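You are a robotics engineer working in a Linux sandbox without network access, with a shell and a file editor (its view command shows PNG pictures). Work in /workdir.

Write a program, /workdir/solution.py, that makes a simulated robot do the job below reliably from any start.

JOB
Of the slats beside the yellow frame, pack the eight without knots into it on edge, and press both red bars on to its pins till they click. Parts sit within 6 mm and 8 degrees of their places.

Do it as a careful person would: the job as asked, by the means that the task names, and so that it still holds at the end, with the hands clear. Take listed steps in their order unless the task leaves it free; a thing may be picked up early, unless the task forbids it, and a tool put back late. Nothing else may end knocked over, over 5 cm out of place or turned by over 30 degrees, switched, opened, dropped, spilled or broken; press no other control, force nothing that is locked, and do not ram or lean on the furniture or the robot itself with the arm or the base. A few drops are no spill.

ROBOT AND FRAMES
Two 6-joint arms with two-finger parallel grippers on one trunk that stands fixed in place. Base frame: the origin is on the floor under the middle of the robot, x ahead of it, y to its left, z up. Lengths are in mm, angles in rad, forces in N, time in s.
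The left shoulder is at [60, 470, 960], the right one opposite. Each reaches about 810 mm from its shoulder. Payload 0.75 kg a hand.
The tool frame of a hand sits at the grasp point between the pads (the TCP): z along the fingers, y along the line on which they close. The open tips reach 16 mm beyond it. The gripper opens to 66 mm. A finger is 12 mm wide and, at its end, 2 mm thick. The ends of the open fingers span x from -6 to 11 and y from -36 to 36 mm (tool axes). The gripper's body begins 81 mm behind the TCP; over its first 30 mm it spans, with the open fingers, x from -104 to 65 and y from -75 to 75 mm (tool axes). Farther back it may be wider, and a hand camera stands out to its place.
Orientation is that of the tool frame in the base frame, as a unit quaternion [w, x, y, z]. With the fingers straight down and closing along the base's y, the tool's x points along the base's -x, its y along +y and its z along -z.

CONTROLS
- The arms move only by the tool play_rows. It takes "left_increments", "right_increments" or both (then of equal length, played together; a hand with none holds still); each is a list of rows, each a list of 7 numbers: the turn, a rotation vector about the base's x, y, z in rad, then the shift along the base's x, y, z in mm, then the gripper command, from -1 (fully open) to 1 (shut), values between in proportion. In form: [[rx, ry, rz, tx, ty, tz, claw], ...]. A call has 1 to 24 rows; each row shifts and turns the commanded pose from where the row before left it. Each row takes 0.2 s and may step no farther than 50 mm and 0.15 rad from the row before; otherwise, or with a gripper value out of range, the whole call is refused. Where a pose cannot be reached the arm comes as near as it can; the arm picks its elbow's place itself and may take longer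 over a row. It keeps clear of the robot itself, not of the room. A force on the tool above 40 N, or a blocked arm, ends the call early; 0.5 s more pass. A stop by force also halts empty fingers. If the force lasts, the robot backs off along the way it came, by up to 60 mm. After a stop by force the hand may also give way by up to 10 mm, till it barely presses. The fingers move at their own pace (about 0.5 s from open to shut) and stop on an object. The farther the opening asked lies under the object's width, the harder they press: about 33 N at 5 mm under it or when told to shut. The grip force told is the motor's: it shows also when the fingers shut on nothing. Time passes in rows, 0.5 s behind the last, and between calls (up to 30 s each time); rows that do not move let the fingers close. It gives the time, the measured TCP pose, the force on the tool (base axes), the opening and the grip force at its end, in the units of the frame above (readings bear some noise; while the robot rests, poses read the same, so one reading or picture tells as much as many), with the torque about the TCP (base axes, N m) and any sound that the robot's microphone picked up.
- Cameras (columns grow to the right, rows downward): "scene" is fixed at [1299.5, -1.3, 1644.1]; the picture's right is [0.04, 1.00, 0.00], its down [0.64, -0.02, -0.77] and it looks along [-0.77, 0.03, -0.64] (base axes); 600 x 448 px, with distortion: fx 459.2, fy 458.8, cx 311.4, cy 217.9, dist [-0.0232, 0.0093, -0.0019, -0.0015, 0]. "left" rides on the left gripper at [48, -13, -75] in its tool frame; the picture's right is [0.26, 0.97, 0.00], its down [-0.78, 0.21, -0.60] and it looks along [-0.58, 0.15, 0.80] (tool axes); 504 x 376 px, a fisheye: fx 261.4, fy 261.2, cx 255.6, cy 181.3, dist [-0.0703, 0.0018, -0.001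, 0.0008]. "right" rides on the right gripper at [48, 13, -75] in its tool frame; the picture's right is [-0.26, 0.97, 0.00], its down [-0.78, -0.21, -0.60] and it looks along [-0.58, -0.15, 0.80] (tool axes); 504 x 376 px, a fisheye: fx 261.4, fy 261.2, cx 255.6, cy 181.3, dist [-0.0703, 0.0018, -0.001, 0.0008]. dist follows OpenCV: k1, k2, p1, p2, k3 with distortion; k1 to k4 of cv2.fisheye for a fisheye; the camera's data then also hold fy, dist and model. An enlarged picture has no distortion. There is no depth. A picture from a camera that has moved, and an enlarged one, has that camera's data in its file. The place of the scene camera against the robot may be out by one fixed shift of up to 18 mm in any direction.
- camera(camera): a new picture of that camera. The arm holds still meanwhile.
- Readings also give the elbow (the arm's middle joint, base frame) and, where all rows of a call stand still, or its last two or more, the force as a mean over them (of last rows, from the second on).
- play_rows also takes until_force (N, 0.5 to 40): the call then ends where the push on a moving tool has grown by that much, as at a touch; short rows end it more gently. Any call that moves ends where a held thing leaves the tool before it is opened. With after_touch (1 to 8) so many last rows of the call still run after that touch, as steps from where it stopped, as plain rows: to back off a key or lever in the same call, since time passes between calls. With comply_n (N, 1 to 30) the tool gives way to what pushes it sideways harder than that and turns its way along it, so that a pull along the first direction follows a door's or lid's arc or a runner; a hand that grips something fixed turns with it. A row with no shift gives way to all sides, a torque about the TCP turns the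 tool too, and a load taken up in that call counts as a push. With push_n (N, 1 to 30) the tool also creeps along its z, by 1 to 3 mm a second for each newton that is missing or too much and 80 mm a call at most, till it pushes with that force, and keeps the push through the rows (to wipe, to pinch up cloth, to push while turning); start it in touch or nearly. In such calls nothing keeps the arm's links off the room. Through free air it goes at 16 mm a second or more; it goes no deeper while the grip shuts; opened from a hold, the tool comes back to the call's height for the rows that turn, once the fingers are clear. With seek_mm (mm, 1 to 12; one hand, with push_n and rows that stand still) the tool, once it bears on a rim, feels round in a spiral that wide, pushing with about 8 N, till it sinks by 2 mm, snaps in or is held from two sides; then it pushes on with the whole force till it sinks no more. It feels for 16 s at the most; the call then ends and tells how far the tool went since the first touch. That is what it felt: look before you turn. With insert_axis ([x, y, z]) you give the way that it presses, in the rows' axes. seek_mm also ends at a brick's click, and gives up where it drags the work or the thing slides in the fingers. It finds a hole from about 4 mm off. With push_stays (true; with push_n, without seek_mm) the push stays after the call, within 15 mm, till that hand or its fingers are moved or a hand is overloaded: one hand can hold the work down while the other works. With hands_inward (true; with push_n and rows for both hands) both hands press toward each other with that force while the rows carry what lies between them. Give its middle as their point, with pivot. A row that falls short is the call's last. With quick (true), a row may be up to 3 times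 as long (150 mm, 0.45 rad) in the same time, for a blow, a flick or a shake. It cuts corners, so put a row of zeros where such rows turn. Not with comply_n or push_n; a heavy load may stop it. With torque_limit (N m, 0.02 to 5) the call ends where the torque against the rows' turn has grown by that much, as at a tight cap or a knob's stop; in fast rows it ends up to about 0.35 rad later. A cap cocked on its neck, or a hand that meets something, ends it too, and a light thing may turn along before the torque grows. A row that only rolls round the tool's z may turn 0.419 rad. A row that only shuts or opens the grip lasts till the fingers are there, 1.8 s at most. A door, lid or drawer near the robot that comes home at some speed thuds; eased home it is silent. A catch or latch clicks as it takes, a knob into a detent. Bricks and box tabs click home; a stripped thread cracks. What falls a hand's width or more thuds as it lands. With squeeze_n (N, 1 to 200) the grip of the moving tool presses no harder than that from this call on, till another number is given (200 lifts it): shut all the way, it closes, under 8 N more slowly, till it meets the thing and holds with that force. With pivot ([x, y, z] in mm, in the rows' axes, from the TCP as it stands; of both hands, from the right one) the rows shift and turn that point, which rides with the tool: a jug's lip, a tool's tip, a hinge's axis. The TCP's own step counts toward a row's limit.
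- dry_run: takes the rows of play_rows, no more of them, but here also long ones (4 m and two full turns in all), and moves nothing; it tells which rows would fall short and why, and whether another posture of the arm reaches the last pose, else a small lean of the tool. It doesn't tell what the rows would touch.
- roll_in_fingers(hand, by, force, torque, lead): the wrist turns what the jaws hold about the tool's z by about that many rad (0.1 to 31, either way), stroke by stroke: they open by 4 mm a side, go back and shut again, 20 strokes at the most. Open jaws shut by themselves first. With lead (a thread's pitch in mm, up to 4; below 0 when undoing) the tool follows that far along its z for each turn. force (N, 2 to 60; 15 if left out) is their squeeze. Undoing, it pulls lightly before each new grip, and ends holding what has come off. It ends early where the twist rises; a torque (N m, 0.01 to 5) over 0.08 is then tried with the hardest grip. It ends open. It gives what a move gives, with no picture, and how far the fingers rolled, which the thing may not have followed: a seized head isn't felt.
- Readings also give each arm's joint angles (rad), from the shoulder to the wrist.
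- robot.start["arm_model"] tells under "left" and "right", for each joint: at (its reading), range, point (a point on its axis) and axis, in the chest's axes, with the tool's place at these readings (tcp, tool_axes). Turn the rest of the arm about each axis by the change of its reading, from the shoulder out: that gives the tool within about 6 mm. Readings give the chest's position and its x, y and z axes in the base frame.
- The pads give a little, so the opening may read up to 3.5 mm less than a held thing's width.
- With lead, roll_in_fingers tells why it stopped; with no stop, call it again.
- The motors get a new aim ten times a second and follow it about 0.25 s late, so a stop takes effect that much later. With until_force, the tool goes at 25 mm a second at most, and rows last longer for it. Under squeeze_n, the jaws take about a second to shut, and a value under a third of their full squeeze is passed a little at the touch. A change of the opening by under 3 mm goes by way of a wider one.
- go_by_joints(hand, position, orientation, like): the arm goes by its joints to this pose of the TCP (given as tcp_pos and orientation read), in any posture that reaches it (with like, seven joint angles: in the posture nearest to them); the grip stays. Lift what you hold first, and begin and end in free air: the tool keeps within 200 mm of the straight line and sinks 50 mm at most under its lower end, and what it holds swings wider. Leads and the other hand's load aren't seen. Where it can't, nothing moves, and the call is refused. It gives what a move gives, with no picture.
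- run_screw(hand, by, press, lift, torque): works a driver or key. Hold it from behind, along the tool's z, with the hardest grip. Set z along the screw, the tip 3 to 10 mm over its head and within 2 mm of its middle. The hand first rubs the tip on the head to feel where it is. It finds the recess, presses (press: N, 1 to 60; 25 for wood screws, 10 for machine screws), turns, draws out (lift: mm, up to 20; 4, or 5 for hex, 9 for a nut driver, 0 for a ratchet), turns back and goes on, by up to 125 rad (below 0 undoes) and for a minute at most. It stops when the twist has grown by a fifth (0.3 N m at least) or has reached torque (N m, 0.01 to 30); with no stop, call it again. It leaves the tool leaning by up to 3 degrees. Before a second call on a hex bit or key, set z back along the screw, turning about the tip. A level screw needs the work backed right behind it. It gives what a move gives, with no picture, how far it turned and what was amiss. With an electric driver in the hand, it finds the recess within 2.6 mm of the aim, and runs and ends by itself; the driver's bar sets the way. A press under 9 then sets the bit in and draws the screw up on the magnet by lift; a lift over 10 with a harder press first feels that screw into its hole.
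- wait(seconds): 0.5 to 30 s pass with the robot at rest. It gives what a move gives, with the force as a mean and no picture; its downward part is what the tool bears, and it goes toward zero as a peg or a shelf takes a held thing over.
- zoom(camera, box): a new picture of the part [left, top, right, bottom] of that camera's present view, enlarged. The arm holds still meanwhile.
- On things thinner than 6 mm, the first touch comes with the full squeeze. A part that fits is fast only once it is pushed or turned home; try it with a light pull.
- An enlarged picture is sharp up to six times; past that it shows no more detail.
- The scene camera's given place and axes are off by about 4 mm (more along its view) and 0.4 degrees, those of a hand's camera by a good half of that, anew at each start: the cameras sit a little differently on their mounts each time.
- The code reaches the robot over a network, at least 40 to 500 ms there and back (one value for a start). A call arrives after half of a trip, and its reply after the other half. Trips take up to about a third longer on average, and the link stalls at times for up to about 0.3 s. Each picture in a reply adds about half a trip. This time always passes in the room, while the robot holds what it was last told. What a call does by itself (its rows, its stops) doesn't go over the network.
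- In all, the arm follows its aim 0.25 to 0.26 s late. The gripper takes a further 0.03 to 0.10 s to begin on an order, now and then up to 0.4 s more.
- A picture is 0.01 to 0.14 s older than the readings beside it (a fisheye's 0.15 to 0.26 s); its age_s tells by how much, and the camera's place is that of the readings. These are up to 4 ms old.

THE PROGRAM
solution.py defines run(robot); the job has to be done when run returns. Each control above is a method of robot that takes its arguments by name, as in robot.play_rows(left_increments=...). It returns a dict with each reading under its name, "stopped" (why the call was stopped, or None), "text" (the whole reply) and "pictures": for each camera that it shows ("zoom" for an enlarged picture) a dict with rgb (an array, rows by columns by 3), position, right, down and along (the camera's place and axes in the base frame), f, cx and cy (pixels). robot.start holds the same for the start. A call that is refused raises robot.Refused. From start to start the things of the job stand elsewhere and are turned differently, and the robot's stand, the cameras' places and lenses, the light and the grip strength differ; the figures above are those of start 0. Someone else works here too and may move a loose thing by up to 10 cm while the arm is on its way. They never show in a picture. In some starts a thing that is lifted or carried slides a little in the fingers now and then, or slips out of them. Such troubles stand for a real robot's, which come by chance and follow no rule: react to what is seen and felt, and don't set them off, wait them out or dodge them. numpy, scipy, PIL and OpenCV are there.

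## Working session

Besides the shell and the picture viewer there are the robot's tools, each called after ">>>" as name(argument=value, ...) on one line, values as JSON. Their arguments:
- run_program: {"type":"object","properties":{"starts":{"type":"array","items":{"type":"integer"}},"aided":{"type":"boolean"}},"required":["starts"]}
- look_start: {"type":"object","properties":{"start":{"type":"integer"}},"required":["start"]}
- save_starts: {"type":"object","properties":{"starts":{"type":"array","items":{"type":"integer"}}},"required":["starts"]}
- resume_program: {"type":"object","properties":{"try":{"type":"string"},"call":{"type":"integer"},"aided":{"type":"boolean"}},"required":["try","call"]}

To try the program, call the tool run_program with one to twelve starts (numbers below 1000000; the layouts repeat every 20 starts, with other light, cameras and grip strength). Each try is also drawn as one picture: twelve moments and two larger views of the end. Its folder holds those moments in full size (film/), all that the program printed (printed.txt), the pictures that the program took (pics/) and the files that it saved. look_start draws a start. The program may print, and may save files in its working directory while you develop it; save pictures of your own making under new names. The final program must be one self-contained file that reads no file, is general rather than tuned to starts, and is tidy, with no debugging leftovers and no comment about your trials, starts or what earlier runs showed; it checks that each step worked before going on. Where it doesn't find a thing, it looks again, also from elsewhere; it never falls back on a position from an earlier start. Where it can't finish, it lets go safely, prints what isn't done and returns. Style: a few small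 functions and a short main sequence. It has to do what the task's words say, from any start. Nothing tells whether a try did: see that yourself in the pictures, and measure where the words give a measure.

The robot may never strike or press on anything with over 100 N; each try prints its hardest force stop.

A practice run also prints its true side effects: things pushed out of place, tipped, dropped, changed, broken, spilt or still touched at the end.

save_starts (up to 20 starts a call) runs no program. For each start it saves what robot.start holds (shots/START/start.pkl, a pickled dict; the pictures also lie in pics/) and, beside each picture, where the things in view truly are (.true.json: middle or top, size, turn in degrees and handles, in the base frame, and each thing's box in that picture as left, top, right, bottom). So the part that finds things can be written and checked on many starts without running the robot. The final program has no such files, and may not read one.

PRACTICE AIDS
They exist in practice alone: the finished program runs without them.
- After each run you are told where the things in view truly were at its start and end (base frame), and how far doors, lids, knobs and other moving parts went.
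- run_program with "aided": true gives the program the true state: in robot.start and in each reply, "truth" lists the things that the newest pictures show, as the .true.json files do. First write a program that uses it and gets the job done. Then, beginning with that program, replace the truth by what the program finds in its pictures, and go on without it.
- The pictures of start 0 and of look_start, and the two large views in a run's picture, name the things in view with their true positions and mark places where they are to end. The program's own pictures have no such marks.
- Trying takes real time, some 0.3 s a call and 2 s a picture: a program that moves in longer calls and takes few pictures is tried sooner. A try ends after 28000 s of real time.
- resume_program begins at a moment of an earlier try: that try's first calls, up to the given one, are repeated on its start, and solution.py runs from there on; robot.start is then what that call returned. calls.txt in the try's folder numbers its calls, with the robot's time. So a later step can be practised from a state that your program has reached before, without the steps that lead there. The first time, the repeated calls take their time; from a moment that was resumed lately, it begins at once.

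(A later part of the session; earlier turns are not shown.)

```bash
cd /workdir; cat src/60_plan.py src/70_steps.py
```

```text
# ---------------------------------------------------------------- choosing grips and poses

FACE, EDGE, HALF_TURN = rx(np.pi), rx(np.pi / 2), pose(axes=rz(np.pi))
LEANS = np.radians(np.arange(0, 46, 5))


def back(distance):
    return pose([0, 0, -distance])


def upper_side(T):
    """The side of a part at this pose that is up."""
    return EDGE if abs(T[2, 1]) > abs(T[2, 2]) else FACE


def grip(solid, side, along, lean, roll=0, depth=None):
    """The tool's pose in a part's frame: the tips go depth deep from this side, and the hand leans toward -x."""
    depth = depth or (20 if side is EDGE else 13.5)
    tip = [along, 0, depth - np.abs(side[:, 2]) @ solid.size / 2 - 6 * np.sin(lean)]
    return pose(axes=side) @ pose(tip, ry(lean) @ rz(roll)) @ back(16)


def middle_grips(solid):
    """(cost, grip) for the grips with which a part goes into its place."""
    return [(0.6 * lean, grip(solid, EDGE if solid is SLAT else FACE, 8 * np.sin(lean), lean)) for lean in LEANS]


def second_grip(solid, first, grips):
    """The cost and the best of these grips for a second hand, which has to keep clear of the first."""
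    hand, options = hand_shape(span(solid, first) + 12), []
    for cost, G in grips:
        room = clearance(hand, first, hand_shape(span(solid, G) + 20), G)
        options.append((cost + (4 / room if room > 10 else 110 - room), G))
    return min(options, key=lambda option: option[0])


def end_grips(solid, side, then):
    """(cost, grip) for grips from this side near an end, with the cost of one of the grips that then follow."""
    options, costs = [], {0.4: 0.6, 0.5: 0.15, 0.66: 0.2, 0.8: 0.24, 0.9: 0.6}
    for share, lean, roll in itertools.product(costs, LEANS[::3], (0, np.pi)):
        G = grip(solid, side, -share * solid.size[0] / 2, lean, roll)
        if not (roll and lean > 0.3):
            options.append((costs[share] + 0.4 * lean + 0.1 * roll + second_grip(solid, HALF_TURN @ G, then)[0], G))
    return options


def span(solid, G):
    """How wide a part is between the fingers."""
    return np.abs(G[:3, 1]) @ solid.size


def rate(arm, places, grips):
    """The least cost of holding a part at each of these places, also lifted off them, and the index of that grip."""
    tools = np.asarray(places)[..., None, :, :] @ [G for _, G in grips]
    costs = [cost for cost, _ in grips] + arm.strain(tools) + 0.5 * arm.strain(shifted(tools, [0, 0, 85]))
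    return costs.min(-1), costs.argmin(-1)


def crowding(bench, opening, T, parts=()):
    """The cost of how near a hand at this pose comes to the robot's base, to the frame and to these parts."""
    around = [(FRAME, bench.frame.pose), (PINS, bench.frame.pose), *shapes(parts)]
    near = [clearance(hand_shape(opening), T, *one) for one in around if norm(one[1][:3, 3] - T[:3, 3]) < 300]
    room = min(8, ROBOT_BASE.distance(apply(T, HAND_CORNERS)), *near)
    return 0.2 * (8 - room) + 2 * max(0, 1 - room)


def plan_pick(bench, arm, part, grips):
    """The cost of the best way to pick a part up; the part's pose, turned end for end if need be; and the grip."""
    others, options = [one for one in bench.loose + bench.built[1:] if one is not part], []
    side = upper_side(part.pose)
    for T, (cost, G) in itertools.product((part.pose, part.pose @ pose(axes=side @ rz(np.pi) @ side.T)), grips):
        cost = rate(arm, T, [(cost, G)])[0]
        options.append((cost + (cost < 100 and crowding(bench, span(part.solid, G) + 9, T @ G, others)), T, G))
    return min(options, key=lambda option: option[0])


def plan_meeting(bench, giver, taker, G, goal):
    """The cost and the pose of the giver's load that suit both arms best, low over the table and beside the frame."""
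    part, area = giver.load, np.array([[bench.row + 10, -230], [bench.row + 60, 230]])
    grips = {giver: inv(part.pose), taker: G}
    corners = np.vstack([part.solid.corners, *(apply(T, HAND_CORNERS[::2]) for T in grips.values())])
    random = np.random.default_rng(0)
    turns, spots = Rotation.random(6000, random), random.uniform(*area, (6000, 2))
    for width in (0.2, 0.1, 0.04, 0):
        axes = turns.as_matrix()
        height = -(axes[:, 2] @ corners.T).min(1)
        places = pose(np.c_[spots, bench.level + height], axes)
        across = bench.placer.side * (inv(bench.frame.pose) @ places)[:, 1] @ np.c_[part.solid.corners, np.ones(8)].T
        costs = 0.015 * height + 0.006 * np.maximum(across.max(1) + 170, 0)
        costs += sum(arm.strain(places @ T) + 0.3 * arm.strain(places @ T @ back(70)) for arm, T in grips.items())
        for arm, T in [(giver, part.place()), (taker, goal)][:1 + (taker is bench.placer)]:
            costs += 0.3 * norm(arm.joints_for(places @ grips[arm]) - arm.joints_for(T @ grips[arm]), axis=1)
        best = np.repeat(np.argsort(costs)[:20], 75)
        turns = Rotation.from_rotvec(random.normal(0, width, (len(best), 3))) * turns[best]
        spots = np.clip(spots[best] + random.normal(0, 150 * width, (len(best), 2)), *area)
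    return costs.min(), places[costs.argmin()]


def next_slot(bench, gap, height=0, tilt=0):
    """A slat's pose in the frame, at a gap from the pack's face and with its top tilted away from it."""
    side = bench.placer.side
    axes = rx(np.pi / 2 - side * tilt)
    return pose([0, bench.face + side * gap, BED + height] + axes @ [0, 25, -side * 7.5], axes)


def pushers(side):
    """(cost, tool pose) for shut fingers that push with their tips, at the origin, away from the given side."""
    return [(0.3 * abs(lean), pose([30 * np.sin(lean), 0, 0], rx(-0.4 * side) @ ry(-lean) @ DOWN) @ back(16))
            for lean in LEANS - 0.35]


def seat(side, x):
    """A bar's pose in the frame, with its -x end to the given side."""
    return pose([x, 0, POST_TOP + 8], rz(-side * np.pi / 2))


def plan_frame(bench, arm):
    """Where the frame should stand so that the arm reaches the places that are left in it; None if it may stay."""
    steps = np.array(list(itertools.product(np.arange(-0.2, 0.21, 0.1), range(0, -81, -20), range(0, 141, 20))))
    places = pose(bench.frame.pose[:3, 3] + steps[:, [1, 2, 2]] * [1, arm.side, 0],
                  [rz(turn) @ bench.frame.pose[:3, :3] for turn in steps[:, 0]])
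    costs = 0.004 * norm(steps * [150, 1, 1], axis=1) + (2.5 if bench.packed else 0.7) * (np.abs(steps).max(1) > 1e-6)
    costs += rate(arm, places @ next_slot(bench, 0), middle_grips(SLAT))[0]
    costs += rate(arm, places @ seat(arm.side, PIN_X + 12), middle_grips(BAR))[0]
    for index in np.argsort(costs):
        T = places[index]
        if np.abs(steps[index]).max() < 1e-6:
            return None
        if T[0, 3] > bench.row - 22 and all(clearance(FRAME, T, part.solid, part.pose) > 15 for part in bench.loose):
            return T


def plan_rest(bench, arm):
    """The tool's pose that sets its load down on a free spot in the row of parts."""
    part, options, around = arm.load, [], shapes(bench.loose) + [(FOOTPRINT, bench.frame.pose)]
    for y, turn, roll in itertools.product(range(-600, 601, 10), (0, np.pi), np.arange(4) * np.pi / 2):
        T = arm.raised(pose([bench.row, y, 0], rz(turn) @ rx(roll)) @ inv(part.pose), bench.table + 1)
        cost = arm.strain(T) + arm.strain(shifted(T, [0, 0, 85])) + 20 * (1 + T[2, 2]) ** 2
        if cost < 20:
            room = min(clearance(part.solid, T @ part.pose, *one) for one in around)
            options.append((cost + 20 / max(room, 0.5) + crowding(bench, arm.width + 10, T, bench.loose), T))
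    return min(options, key=lambda option: option[0], default=(0, arm.taken_at))[1]


# ---------------------------------------------------------------- the steps

def slide_clear(bench, arm, part, G):
    """If a part lies too near another for this grip, slides it away with the fingertips pressed on it."""
    def room(shift):
        fingers, around = hand_shape(span(part.solid, G) + 9, True), {bench.frame, *bench.loose} - {part}
        return min(clearance(fingers, shifted(part.pose, shift) @ G, *one) for one in shapes(around))

    shift = max((y * part.pose[:3, 1] for y in (-16, 16)), key=room)
    if not bench.is_raised(part) and room(np.zeros(3)) < 1.5 < room(shift):
        arm.opening = 12
        arm.travel(shifted(part.pose @ G, [0, 0, 60]), bench.level)
        bench.look([arm], [part])
        arm.settle(shifted(part.pose @ G, [0, 0, 17]), 2)
        arm.press(5, shift)
        arm.withdraw()
        part.pose, part.doubt = shifted(part.pose, shift), spread([0.003, 0.003, 0.04], [3, 5, 1])


def pick(bench, arm, part, G):
    """Picks a loose part up with this grip. After one that lay on others, all of them have to be found anew."""
    def tool(height):
        return part.pose @ shifted(G, -height * upper_side(part.pose)[:, 2])

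    arm.opening = span(part.solid, G) + 9
    arm.travel(tool(70), bench.level)
    bench.look([arm], [part])
    arm.move(tool(34))
    bench.look([arm], [part], 8)
    arm.settle(tool(18 + 6 * (upper_side(part.pose) is EDGE)))
    arm.move(tool(0), 5)
    bench.look([arm], [part], 6)
    bench.surveyed &= not bench.is_raised(part)
    arm.take(part, G)
    bench.loose.remove(part)
    arm.move(shifted(arm.place(), [0, 0, 30]))


def lay_down(bench, arm):
    """Puts what a hand holds back on the table."""
    T = plan_rest(bench, arm)
    arm.travel(shifted(T, [0, 0, 25]), bench.level)
    arm.play([np.r_[0, 0, 0, 0, 0, -4]] * 7, until_force=10)
    arm.open(min(66, arm.width + 10))
    arm.withdraw()


def hand_over(bench, giver, taker, grips, place):
    """Passes the giver's load, which is on its way to this place in the frame, to the taker."""
    part, plans = giver.load, []
    on_edge = span(part.solid, grips[0][1]) < 20
    for alike in [part.pose @ pose(axes=turn(np.pi)) for turn in ((rz, rx, ry) if on_edge else (rz,))] + [part.pose]:
        part.pose = alike
        cost, G = second_grip(part.solid, inv(alike), grips)
        more, T = plan_meeting(bench, giver, taker, G, bench.frame.pose @ place)
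        plans.append((cost + more, T, G, alike))
    _, T, G, part.pose = min(plans, key=lambda plan: plan[0])
    giver.travel(T @ inv(part.pose), bench.level)
    taker.opening = min(66, span(part.solid, G) + 20)
    taker.travel(part.place() @ G @ back(70), part.corners()[:, 2].max() + 15)
    bench.look([taker, giver], [part])
    taker.settle(part.place() @ G @ back(22), 2)
    bench.look([taker], [part], 8)
    taker.settle(part.place() @ G)
    taker.take(part, G)
    giver.open(min(66, giver.width + 16))
    giver.move(giver.place() @ back(70))
    bench.park(giver)


def fetch(bench, part, place):
    """Brings a part into the placer's hand, gripped so that it reaches this place in the frame."""
    placer, helper = bench.placer, bench.helper
    relay = [(0, grip(part.solid, FACE, -0.27 * part.solid.size[0], 0.6, depth=21))]

    def last_grips():
        T = bench.frame.pose @ place
        return [(min(rate(placer, T, [(cost, G)])[0], 50 + cost) + crowding(bench, span(part.solid, G) + 6, T @ G), G)
                for cost, G in middle_grips(part.solid)]

    if not part.holder:
        side, least = upper_side(part.pose), min(cost for cost, _ in last_grips())
        ways = [(helper, end_grips(part.solid, side, last_grips())),
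                (placer, end_grips(part.solid, side, [(1 + least, relay[0][1])]))]
        ways += [(placer, last_grips())] * int((side is EDGE) == (part.solid is SLAT) and least < 5)
        plans = [(*plan_pick(bench, arm, part, grips), arm) for arm, grips in ways]
        _, part.pose, G, arm = min(plans, key=lambda plan: plan[0])
        slide_clear(bench, arm, part, G)
        pick(bench, arm, part, G)
    if part.holder is placer and (abs(inv(part.pose)[0, 3]) > 25 or part.pose[2, 2] > 0.5):
        hand_over(bench, placer, helper, relay, place)
    if part.holder is helper:
        draw_frame_near(bench)
        hand_over(bench, helper, placer, last_grips(), place)


def draw_frame_near(bench):
    """Draws the frame by its nearest post, if the placer would not reach the places that are left in it."""
    arm, frame, post = bench.placer, bench.frame, block(19.4, 15.8, 2 * POST_TOP, yellow)
    grips = [(0.6 * lean, pose([-PIN_X, arm.side * 70, 0]) @ grip(post, FACE, 0, lean, depth=30)) for lean in LEANS]
    for _ in range(3 if len(bench.packed) < 7 else 0):
        goal = plan_frame(bench, arm)
        if goal is None:
            return
        G = grips[rate(arm, frame.pose, grips)[1]][1]
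        bench.park(bench.helper)
        arm.opening = 36
        arm.travel(shifted(frame.pose @ G, [0, 0, 60]), bench.level)
        bench.look([arm], bench.built)
        arm.settle(frame.pose @ G, 2)
        arm.shut(post.size[1])
        arm.settle(goal @ G, 3, 4)
        arm.take_aim()
        arm.open(36)
        arm.move(shifted(arm.place(), [0, 0, 60]))
        frame.pose, frame.doubt = goal, spread([0.003, 0.003, 0.04], [5, 5, 1])
        bench.look([arm], bench.built, 25)
        bench.park(arm)


def guide(bench, slat):
    """Gives the tool's pose that holds the slat at a gap from the pack's face, at a height and a tilt."""
    return lambda *where: bench.frame.pose @ next_slot(bench, *where) @ inv(slat.pose)


def let_go(bench, slat, place):
    """Opens the fingers from a slat that is to stand at this place in the frame, and sees that it does."""
    arm = bench.placer
    arm.open(20)
    slat.holder, slat.pose, slat.doubt = bench.frame, place, spread(0.02, 2)
    arm.move(shifted(arm.place(), [0, 0, 50]), 5)
    arm.open(66)
    bench.look([arm], [slat, *bench.built], 10)
    if bench.miss(slat, place)[2] > 6:
        raise Trouble("a slat does not stand on the frame's bed")


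def stand(bench, slat):
    """Stands a slat on the frame's bed, with room for a finger between it and the pack."""
    arm, tool, gap = bench.placer, guide(bench, slat), min(19, GAP - 19 - 15 * len(bench.packed))
    fetch(bench, slat, next_slot(bench, gap))
    arm.travel(tool(gap - 5, 76), bench.level)
    bench.look([arm], [slat, *bench.built])
    arm.settle(tool(gap - 5, 60), 2)
    arm.move(tool(gap - 3, 26))
    bench.look([arm], [slat, *bench.built], 6)
    arm.settle(tool(gap - 1, 19))
    arm.settle(tool(gap, 0), 1, 4)
    bench.look([arm], [slat, *bench.built], 6)
    if bench.miss(slat, next_slot(bench, gap))[2] > 7:
        raise Trouble("a slat does not go down into the frame")
    let_go(bench, slat, next_slot(bench, gap))


def close_up(bench, slat):
    """Pushes a standing slat, low down, till it is against the pack's face."""
    arm, side, home = bench.placer, bench.placer.side, next_slot(bench, 0)

    def tips(gap):
        return bench.frame.pose @ pose([0, bench.face + side * (17 + gap), BED + 16])

    G = pushers(side)[rate(arm, tips(0), pushers(side))[1]][1]
    for beyond in 2.5, 4, 5.5:
        gap = bench.miss(slat, home)[1]
        arm.opening = 0
        arm.travel(shifted(tips(gap + 8) @ G, [0, 0, 55]), bench.level)
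        arm.settle(tips(gap + 8) @ G, 2)
        arm.move(tips(-beyond) @ G, 3)
        arm.move(tips(8) @ G)
        arm.move(shifted(tips(8) @ G, [0, 0, 65]))
        slat.pose, slat.doubt = shifted(home, [slat.pose[0, 3], 0, 0]), spread(0.02, 2)
        arm.open(66)
        bench.look([arm], [slat, *bench.built], 10)
        if bench.miss(slat, home)[1] < 3.5:
            return
    raise Trouble("a slat does not close up to the pack")


def tuck_in(bench, slat):
    """Puts the last slat into the gap: tilted, so that one edge goes in first, then upright, and lets it slide home."""
    arm, tool, tilt = bench.placer, guide(bench, slat), -0.33
    fetch(bench, slat, next_slot(bench, 0, 30, tilt))
    arm.travel(tool(4, 76, tilt), bench.level)
    bench.look([arm], [slat, *bench.built])
    arm.settle(tool(4, 58, tilt))
    bench.look([arm], [slat, *bench.built], 6)
    arm.settle(tool(5, 55, tilt))
    arm.move(tool(5, 44, tilt), 3)
    arm.move(tool(0, 44, tilt), 2)
    arm.move(tool(0.5, 38, tilt / 2), 3)
    bench.look([arm], [slat, *bench.built], 6)
    if bench.miss(slat, next_slot(bench, 0, 38, tilt / 2))[2] > 9:
        raise Trouble("the last slat does not go into the gap")
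    height = 28 - apply(inv(slat.pose), [[-6, 0, 16], [6, 0, 16]])[:, 1].min()
    arm.move(tool(2, height), 4)
    for _ in range(3):
        bench.look([arm], [slat, *bench.built], 6)
        if bench.miss(slat, next_slot(bench, 2, height))[::2].max() < 2:
            break
        arm.settle(tool(2, height))
    let_go(bench, slat, next_slot(bench, 2))


def stands_in_frame(bench, slat):
    """Whether a loose slat stands in the frame already, upright or leaning on the pack; if so, that is noted."""
    leeway = [0.31, 0.04, 0.2, 8, GAP - 15 * len(bench.packed) - 5, 4]
    for turn in np.eye(3), rx(np.pi), ry(np.pi), rz(np.pi):
        T = inv(bench.frame.pose) @ slat.place() @ pose(axes=turn)
        if not slat.holder and (np.abs(step_between(next_slot(bench, 0, 0, -0.19), T)) < leeway).all():
            slat.holder, slat.pose = bench.frame, T
            bench.loose.remove(slat)
            return True
    return False


def pack(bench, slat):
    """Adds a slat to the pack."""
    last = len(bench.packed) == 7
    if not stands_in_frame(bench, slat):
        (tuck_in if last else stand)(bench, slat)
    if not last:
        close_up(bench, slat)
    slat.pose = pose(slat.pose[:3, 3] * [1, 1, 0] + [0, 0, BED + 25.5], rx(np.pi / 2))
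    bench.set_packed([*bench.packed, slat])
    bench.park(bench.placer)


def press_on(bench, bar, place):
    """Sets the placer's bar on the pins at this place in the frame and presses it; tells whether it clicked."""
    def tool(height):
        return bench.frame.pose @ shifted(place, [0, 0, height]) @ inv(bar.pose)

    arm = bench.placer
    arm.travel(tool(34), bench.level)
    bench.look([arm], [bar, *bench.built])
    arm.settle(tool(19))
    bench.look([arm], [bar, *bench.built], 6)
    arm.settle(tool(17), 0.7)
    arm.clicked = False
    arm.move(tool(4), 3)
    for force, options in (10, {}), (12, {"seek_mm": 5}), (20, {}):
        if not arm.clicked:
            arm.press(force, **options)
    return arm.clicked


def clip(bench, bar):
    """Clips a bar on the far pins, or else on the near ones. One that goes down without a click is turned over."""
    arm, place = bench.placer, seat(bench.placer.side, -PIN_X if bench.clipped else PIN_X)
    for turned in False, True:
        fetch(bench, bar, place)
        if press_on(bench, bar, place):
            break
        if turned or bench.miss(bar, place)[2] > 5:
            raise Trouble("a bar does not click")
        arm.withdraw()
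        bar.pose = bar.pose @ pose(axes=FACE)
    arm.open(40)
    bar.holder, bar.pose, bar.doubt = bench.frame, place, spread(0.003, 0.5)
    bench.clipped.append(bar)
    arm.withdraw()
    bench.park(arm)


def next_part(bench):
    """The part that is in a hand; else one that lies on something; else the one nearest to the frame."""
    parts = [arm.load for arm in bench.arms if arm.load] or bench.usable()
    if not parts:
        raise Trouble("the next part is not found")
    beside = bench.frame.pose[1, 3] + 30 * bench.placer.side
    bench.current = min(parts, key=lambda part: (not bench.is_raised(part), abs(part.pose[1, 3] - beside)))
    return bench.current


def clear_hands(bench, empty):
    """Takes the hands out of whatever they were at; if they are to be empty, they put down what they hold."""
    for arm in sorted(bench.arms, key=lambda arm: bool(arm.load)):
        if not arm.load:
            arm.open(min(66, max(arm.width + 6, 20)))
        arm.withdraw()
    for arm in sorted(bench.arms, key=lambda arm: bool(arm.load)):
        if arm.load and empty:
            lay_down(bench, arm)
        bench.park(arm)


def run(robot):
    bench, failures = Bench(robot), 0
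    while failures < 9:
        try:
            if failures:
                clear_hands(bench, empty=failures > 1)
            if len(bench.clipped) == 2 or failures > 6:
                break
            if not bench.surveyed:
                bench.survey(in_doubt=failures > 1)
            part = next_part(bench)
            (pack if part.solid is SLAT else clip)(bench, part)
            failures = 0
        except (Trouble, robot.Refused) as trouble:
            print(trouble)
            bench.surveyed, failures = False, failures + 1
    if len(bench.clipped) < 2:
        print(f"Not done: only {len(bench.packed)} of 8 slats are packed and {len(bench.clipped)} of 2 bars are on.")
```

```bash
cd /workdir; ps aux | grep -v grep | grep python | head; ls -la /tmp/t31.txt; cat dev/hooks.py; cat build.sh; cat dev/ev.sh
```

```text
-rw-r--r-- 1 agent agent 0 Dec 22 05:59 /tmp/t31.txt


# ================================================================ dev hooks
import pickle, sys, traceback, base64, zlib
from PIL import Image
np.set_printoptions(precision=1, suppress=True, linewidth=250)
_log = open('log.txt', 'w', buffering=1)
class _D: calls = 0; clock = 0; truth = None; n = 0; bench = None; fits = None; all = []
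def L(*a): print(f'{_D.calls:4d} {_D.clock:6.1f}', *a, file=_log)
class _Proxy:
    def __init__(s, r): s._r = r; s.start = r.start; s.Refused = r.Refused
    def __getattr__(s, k):
        f = getattr(s._r, k)
        def g(**kw):
            r = f(**kw); _D.calls += 1; _D.clock = r.get('clock', _D.clock)
            if r.get('truth'): _D.truth = r['truth']
            _D.reply = r
            extra = [l for l in r['text'].split('\n') if not l.startswith(('clock', 'left', 'right', 'chest'))]
            if k not in ('camera', 'zoom') and (r['stopped'] or extra): L('REPLY', k, [e[:80] for e in extra])
            return r
        return g
_fit = fit
def fit(sights, *a):
    out = _fit(sights, *a); _D.fits = (sights, out, [s[2](0 * out[0]) for s in sights], [s[2](out[0]) for s in sights]); _D.all.append(_D.fits); return out
def _name(p): return 'slat' if p.solid is SLAT else 'bar' if p.solid is BAR else 'frame' if p.solid is FRAME else 'pack'
def _st(s): return np.r_[np.degrees(s[:3]), s[3:]]
_look = Bench.look
def look(self, arms, parts, *a, **k):
    before = [p.pose for p in parts]; who = sys._getframe(1).f_code.co_name
    _D.all = []; _dump(self, f'pre{_D.n + 1:03d}', parts)
    try: return _look(self, arms, parts, *a, **k)
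    finally:
        _D.fits = min(_D.all, key=lambda f: norm(nudged(before[0], f[1][0][:6]) - parts[0].pose)); who += '' if len(_D.all) == 1 else f' try{[f is _D.fits for f in _D.all].index(True)}/{len(_D.all)}'
        sights, (x, C, found), pre, post = _D.fits; _D.n += 1; ims = {}
        for s, f, T in zip(sights, found, post):
            im = ims.setdefault(id(s[0]), cv2.resize(s[0].data['rgb'], None, fx=1, fy=1).copy())
            for uv, ok in zip(s[0].pixels(apply(T, f[0])), f[1]):
                u, v = np.round(uv).astype(int)
                if 0 <= v < im.shape[0] and 0 <= u < im.shape[1]: im[v, u] = (0, 255, 0) if ok else (255, 0, 255)
        W = Image.new('RGB', (sum(i.shape[1] for i in ims.values()), max(i.shape[0] for i in ims.values()))); o = 0
        for i in ims.values(): W.paste(Image.fromarray(i), (o, 0)); o += i.shape[1]
        W.save(f'look{_D.n:03d}.jpg', quality=92)
        L(f'look{_D.n:03d}', who, arms[0].hand[0] if arms else '', ' '.join(f'{f[1].sum()}/{len(f[1])}' for f in found), 'ends', *[f'{sum(f[1][abs(f[0][:, 0]) > p.solid.size[0] / 2 - 1].sum() for s, f in zip(sights, found) if s[1] is p.solid)}/{sum((abs(f[0][:, 0]) > p.solid.size[0] / 2 - 1).sum() for s, f in zip(sights, found) if s[1] is p.solid)}' for p in parts],
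          'cam', _st(step_between(inv(pre[0]), inv(post[0]))), *[f'{_name(p)}{_st(step_between(b, p.pose))}' for p, b in zip(parts, before)])
        if who.split()[0] in ('stand', 'let_go', 'tuck_in', 'press_on', 'close_up') and len(parts) > 1:
            rel = inv(self.frame.pose) @ parts[0].place(); want = pose(axes=EDGE) if parts[0].solid is SLAT else seat(self.placer.side, 0)
            L('     in frame', rel[:3, 3], _st(step_between(want, rel))[:3])
            if _D.truth and any('frame' in t['name'] for t in _D.truth):
                f = [t for t in _D.truth if 'frame' in t['name']][0]; F = pose(np.array(f['centre']) - [0, 0, 40], rz(np.radians(f['yaw'] % 180 - 90)))
                near = [(apply(inv(F), t['centre']), t) for t in _D.truth if t is not f]
                L('     truth', *[f"{c}{(t.get('yaw', 0) - f['yaw']) % 180 - 90:.0f}/{t.get('tilt')}" for c, t in sorted(near, key=lambda n: n[0][1] * self.placer.side) if abs(c[1]) < 75 and abs(c[0]) < 100])
Bench.look = look
_settle = Arm.settle
def settle(self, T, *a, **k):
    c = _D.calls; _settle(self, T, *a, **k); L('  settle', self.hand[0], _D.calls - c, _st(step_between(T, self.place())))
Arm.settle = settle
_move = Arm.move
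def move(self, T, *a, **k):
    _move(self, T, *a, **k)
    if sys._getframe(1).f_code.co_name != 'settle': L('  move', self.hand[0], _st(step_between(T, self.place())), 'F', np.array(_D.reply[self.hand + '_contact_force']), 'w', self.width)
Arm.move = move
_shut = Arm.shut
def shut(self, *a, **k):
    T = self.place()
    try: _shut(self, *a, **k)
    finally: L('  shut', self.hand[0], self.width, _D.reply[self.hand + '_grasp_force'], _st(step_between(T, self.place())))
Arm.shut = shut
_open = Arm.open
def _opened(self, *a, **k):
    T = self.place(); _open(self, *a, **k); L('  open', self.hand[0], self.width, _st(step_between(T, self.place())))
Arm.open = _opened
_follow = Arm.follow; _jl = open('joints.txt', 'w', buffering=1)
def follow(self, path):
    q0, r0 = self.q, self.rising; who = sys._getframe(1).f_code.co_name; _follow(self, path)
    print(_D.calls, self.side, int(who == 'settle'), int(bool(self.load)), *np.round(np.r_[q0, path[-1], self.q, self.aim, self.rising, r0], 4), file=_jl)
Arm.follow = follow
def _dump(b, name=None, parts=()):
    b.looked = list(parts)
    def enc(o, seen):
        if isinstance(o, (Arm, Part, Bench)):
            if id(o) not in seen: seen[id(o)] = None; seen[id(o)] = (type(o).__name__, {k: enc(v, seen) for k, v in vars(o).items() if k not in ('robot', 'scene', 'reply')})
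            return ('ref', id(o))
        if isinstance(o, Solid): return ([('solid', k) for k in ('SLAT', 'BAR', 'FRAME') if globals()[k] is o] + [('pack', o.boxes)])[0]
        if isinstance(o, list): return ('list', [enc(v, seen) for v in o])
        return ('val', o)
    seen = {}; root = enc(b, seen)
    pickle.dump((root, seen, {k: (v if k != 'rgb' else np.broadcast_to(v[:1, :1], v.shape) if not name else v[:2, :2]) for k, v in b.scene.data.items()}), open(f'{name}.pkl' if name else f'state_{_D.calls}.pkl', 'wb'))
def _restore(blob, robot):
    root, seen, scene = pickle.loads(zlib.decompress(base64.b64decode(blob)))
    objs = {k: object.__new__(globals()[c]) for k, (c, _) in seen.items()}
    def dec(e): return objs[e[1]] if e[0] == 'ref' else globals()[e[1]] if e[0] == 'solid' else Solid(e[1], wood) if e[0] == 'pack' else [dec(v) for v in e[1]] if e[0] == 'list' else e[1]
    for k, (_, d) in seen.items(): vars(objs[k]).update({n: dec(v) for n, v in d.items()}); objs[k].robot = robot
    b = dec(root); b.scene = View(scene); return b
def _step(name):
    f = globals()[name]
    def g(bench, *a, **k):
        _D.bench = bench
        if name in CHECKPOINTS: _dump(bench)
        L('==', name, len(bench.packed), *[x.hand for x in a if isinstance(x, Arm)])
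        try: return f(bench, *a, **k)
        except Trouble as t:
            if not hasattr(t, 'told'):
                t.told = 1; L('TROUBLE', name, t, *[(a.hand[0], a.place()[:3, 3]) for a in bench.arms if a.load]); _truth(bench.robot, f'trouble{_D.calls}')
            raise
    globals()[name] = g
CHECKPOINTS = ('pack', 'clip')
for _n in ('pick', 'hand_over', 'pack', 'clip', 'lay_down'): _step(_n)
def _truth(robot, name):
    r = robot.camera(camera='scene'); Image.fromarray(r['pictures']['scene']['rgb']).save(name + '.jpg')
    odd = [x for x in r.get('truth') or [] if ('slat' in x['name'] or 'bar' in x['name']) and not (x['centre'][2] in (807, 808) and x.get('tilt', 0) in (0, 180)) and not (x['centre'][2] == 841 and abs(x.get('tilt', 0) - 90) < 3)]
    if odd: L('   odd', *[f"{x['name'][:3]}{x['centre']}/{x.get('yaw')}/{x.get('tilt')}" for x in odd])
_survey = Bench.survey
def survey(self, in_doubt=False):
    _survey(self, in_doubt); _truth(self.robot, f'survey{_D.calls}'); L('survey', [int(sum(p.solid is o and (p.knots > KNOTTY) == k for p in self.loose)) for o, k in ((SLAT, 0), (SLAT, 1), (BAR, 0))], self.frame.pose[:3, 3], round(np.degrees(heading(self.frame.pose)), 1))
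Bench.survey = survey
_search = Bench.search
def search(self, solids, y):
    out = list(_search(self, solids, y)); L('search', round(y), len(out)); return out
Bench.search = search
_pf = plan_frame
def plan_frame(b, a):
    T = _pf(b, a)
    if T is not None: L('== draw_frame_near', len(b.packed), (T - b.frame.pose)[:2, 3], round(np.degrees(heading(T) - heading(b.frame.pose))))
    return T
_np = next_part
def next_part(b):
    p = _np(b); T = p.place(); L('next', _name(p), T[:3, 3], round(np.degrees(heading(T))), round(np.degrees(np.arccos(min(1, abs(T[2, 2]))))), 'held' if p.holder else ''); return p
_run = run
def run(robot):
    try: (main if 'main' in globals() else _run)(_Proxy(robot))
    except Exception: L(traceback.format_exc()); print(traceback.format_exc()[-300:])
    L('END')
#!/bin/bash
# build.sh final | dev [extra.py [state.pkl]]
cd /workdir
cat src/*.py > solution.py
[ "$1" = final ] && exit
cat dev/hooks.py >> solution.py
[ -n "$3" ] && python -c "import zlib,base64;print('STATE=',base64.b64encode(zlib.compress(open('$3','rb').read())))" >> solution.py
[ -n "$2" ] && cat "$2" >> solution.py
python -m py_compile solution.py
#!/bin/bash
# ev.sh RUN_START [from_call [to_call]] : events of a try
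grep "TROUBLE\|odd\|DROP\|survey\|search\|next\|lay_down\|draw_frame\|Error\|stopped" runs/$1/log.txt | awk -v a=${2:-0} -v b=${3:-99999} '$1>=a && $1<=b' | sed -E 's/^ *([0-9]+) +[0-9.]+ +/\1 /; s/\.0([],/])/\1/g; s/array//; s/ +/ /g' | awk '/ search /{printf "%s ", "s"$3":"$4; next} {print}' | cut -c1-170
```

```bash
cd /workdir; ./build.sh dev; diff -r src /tmp/src_026 && echo same
```

```text
same
```

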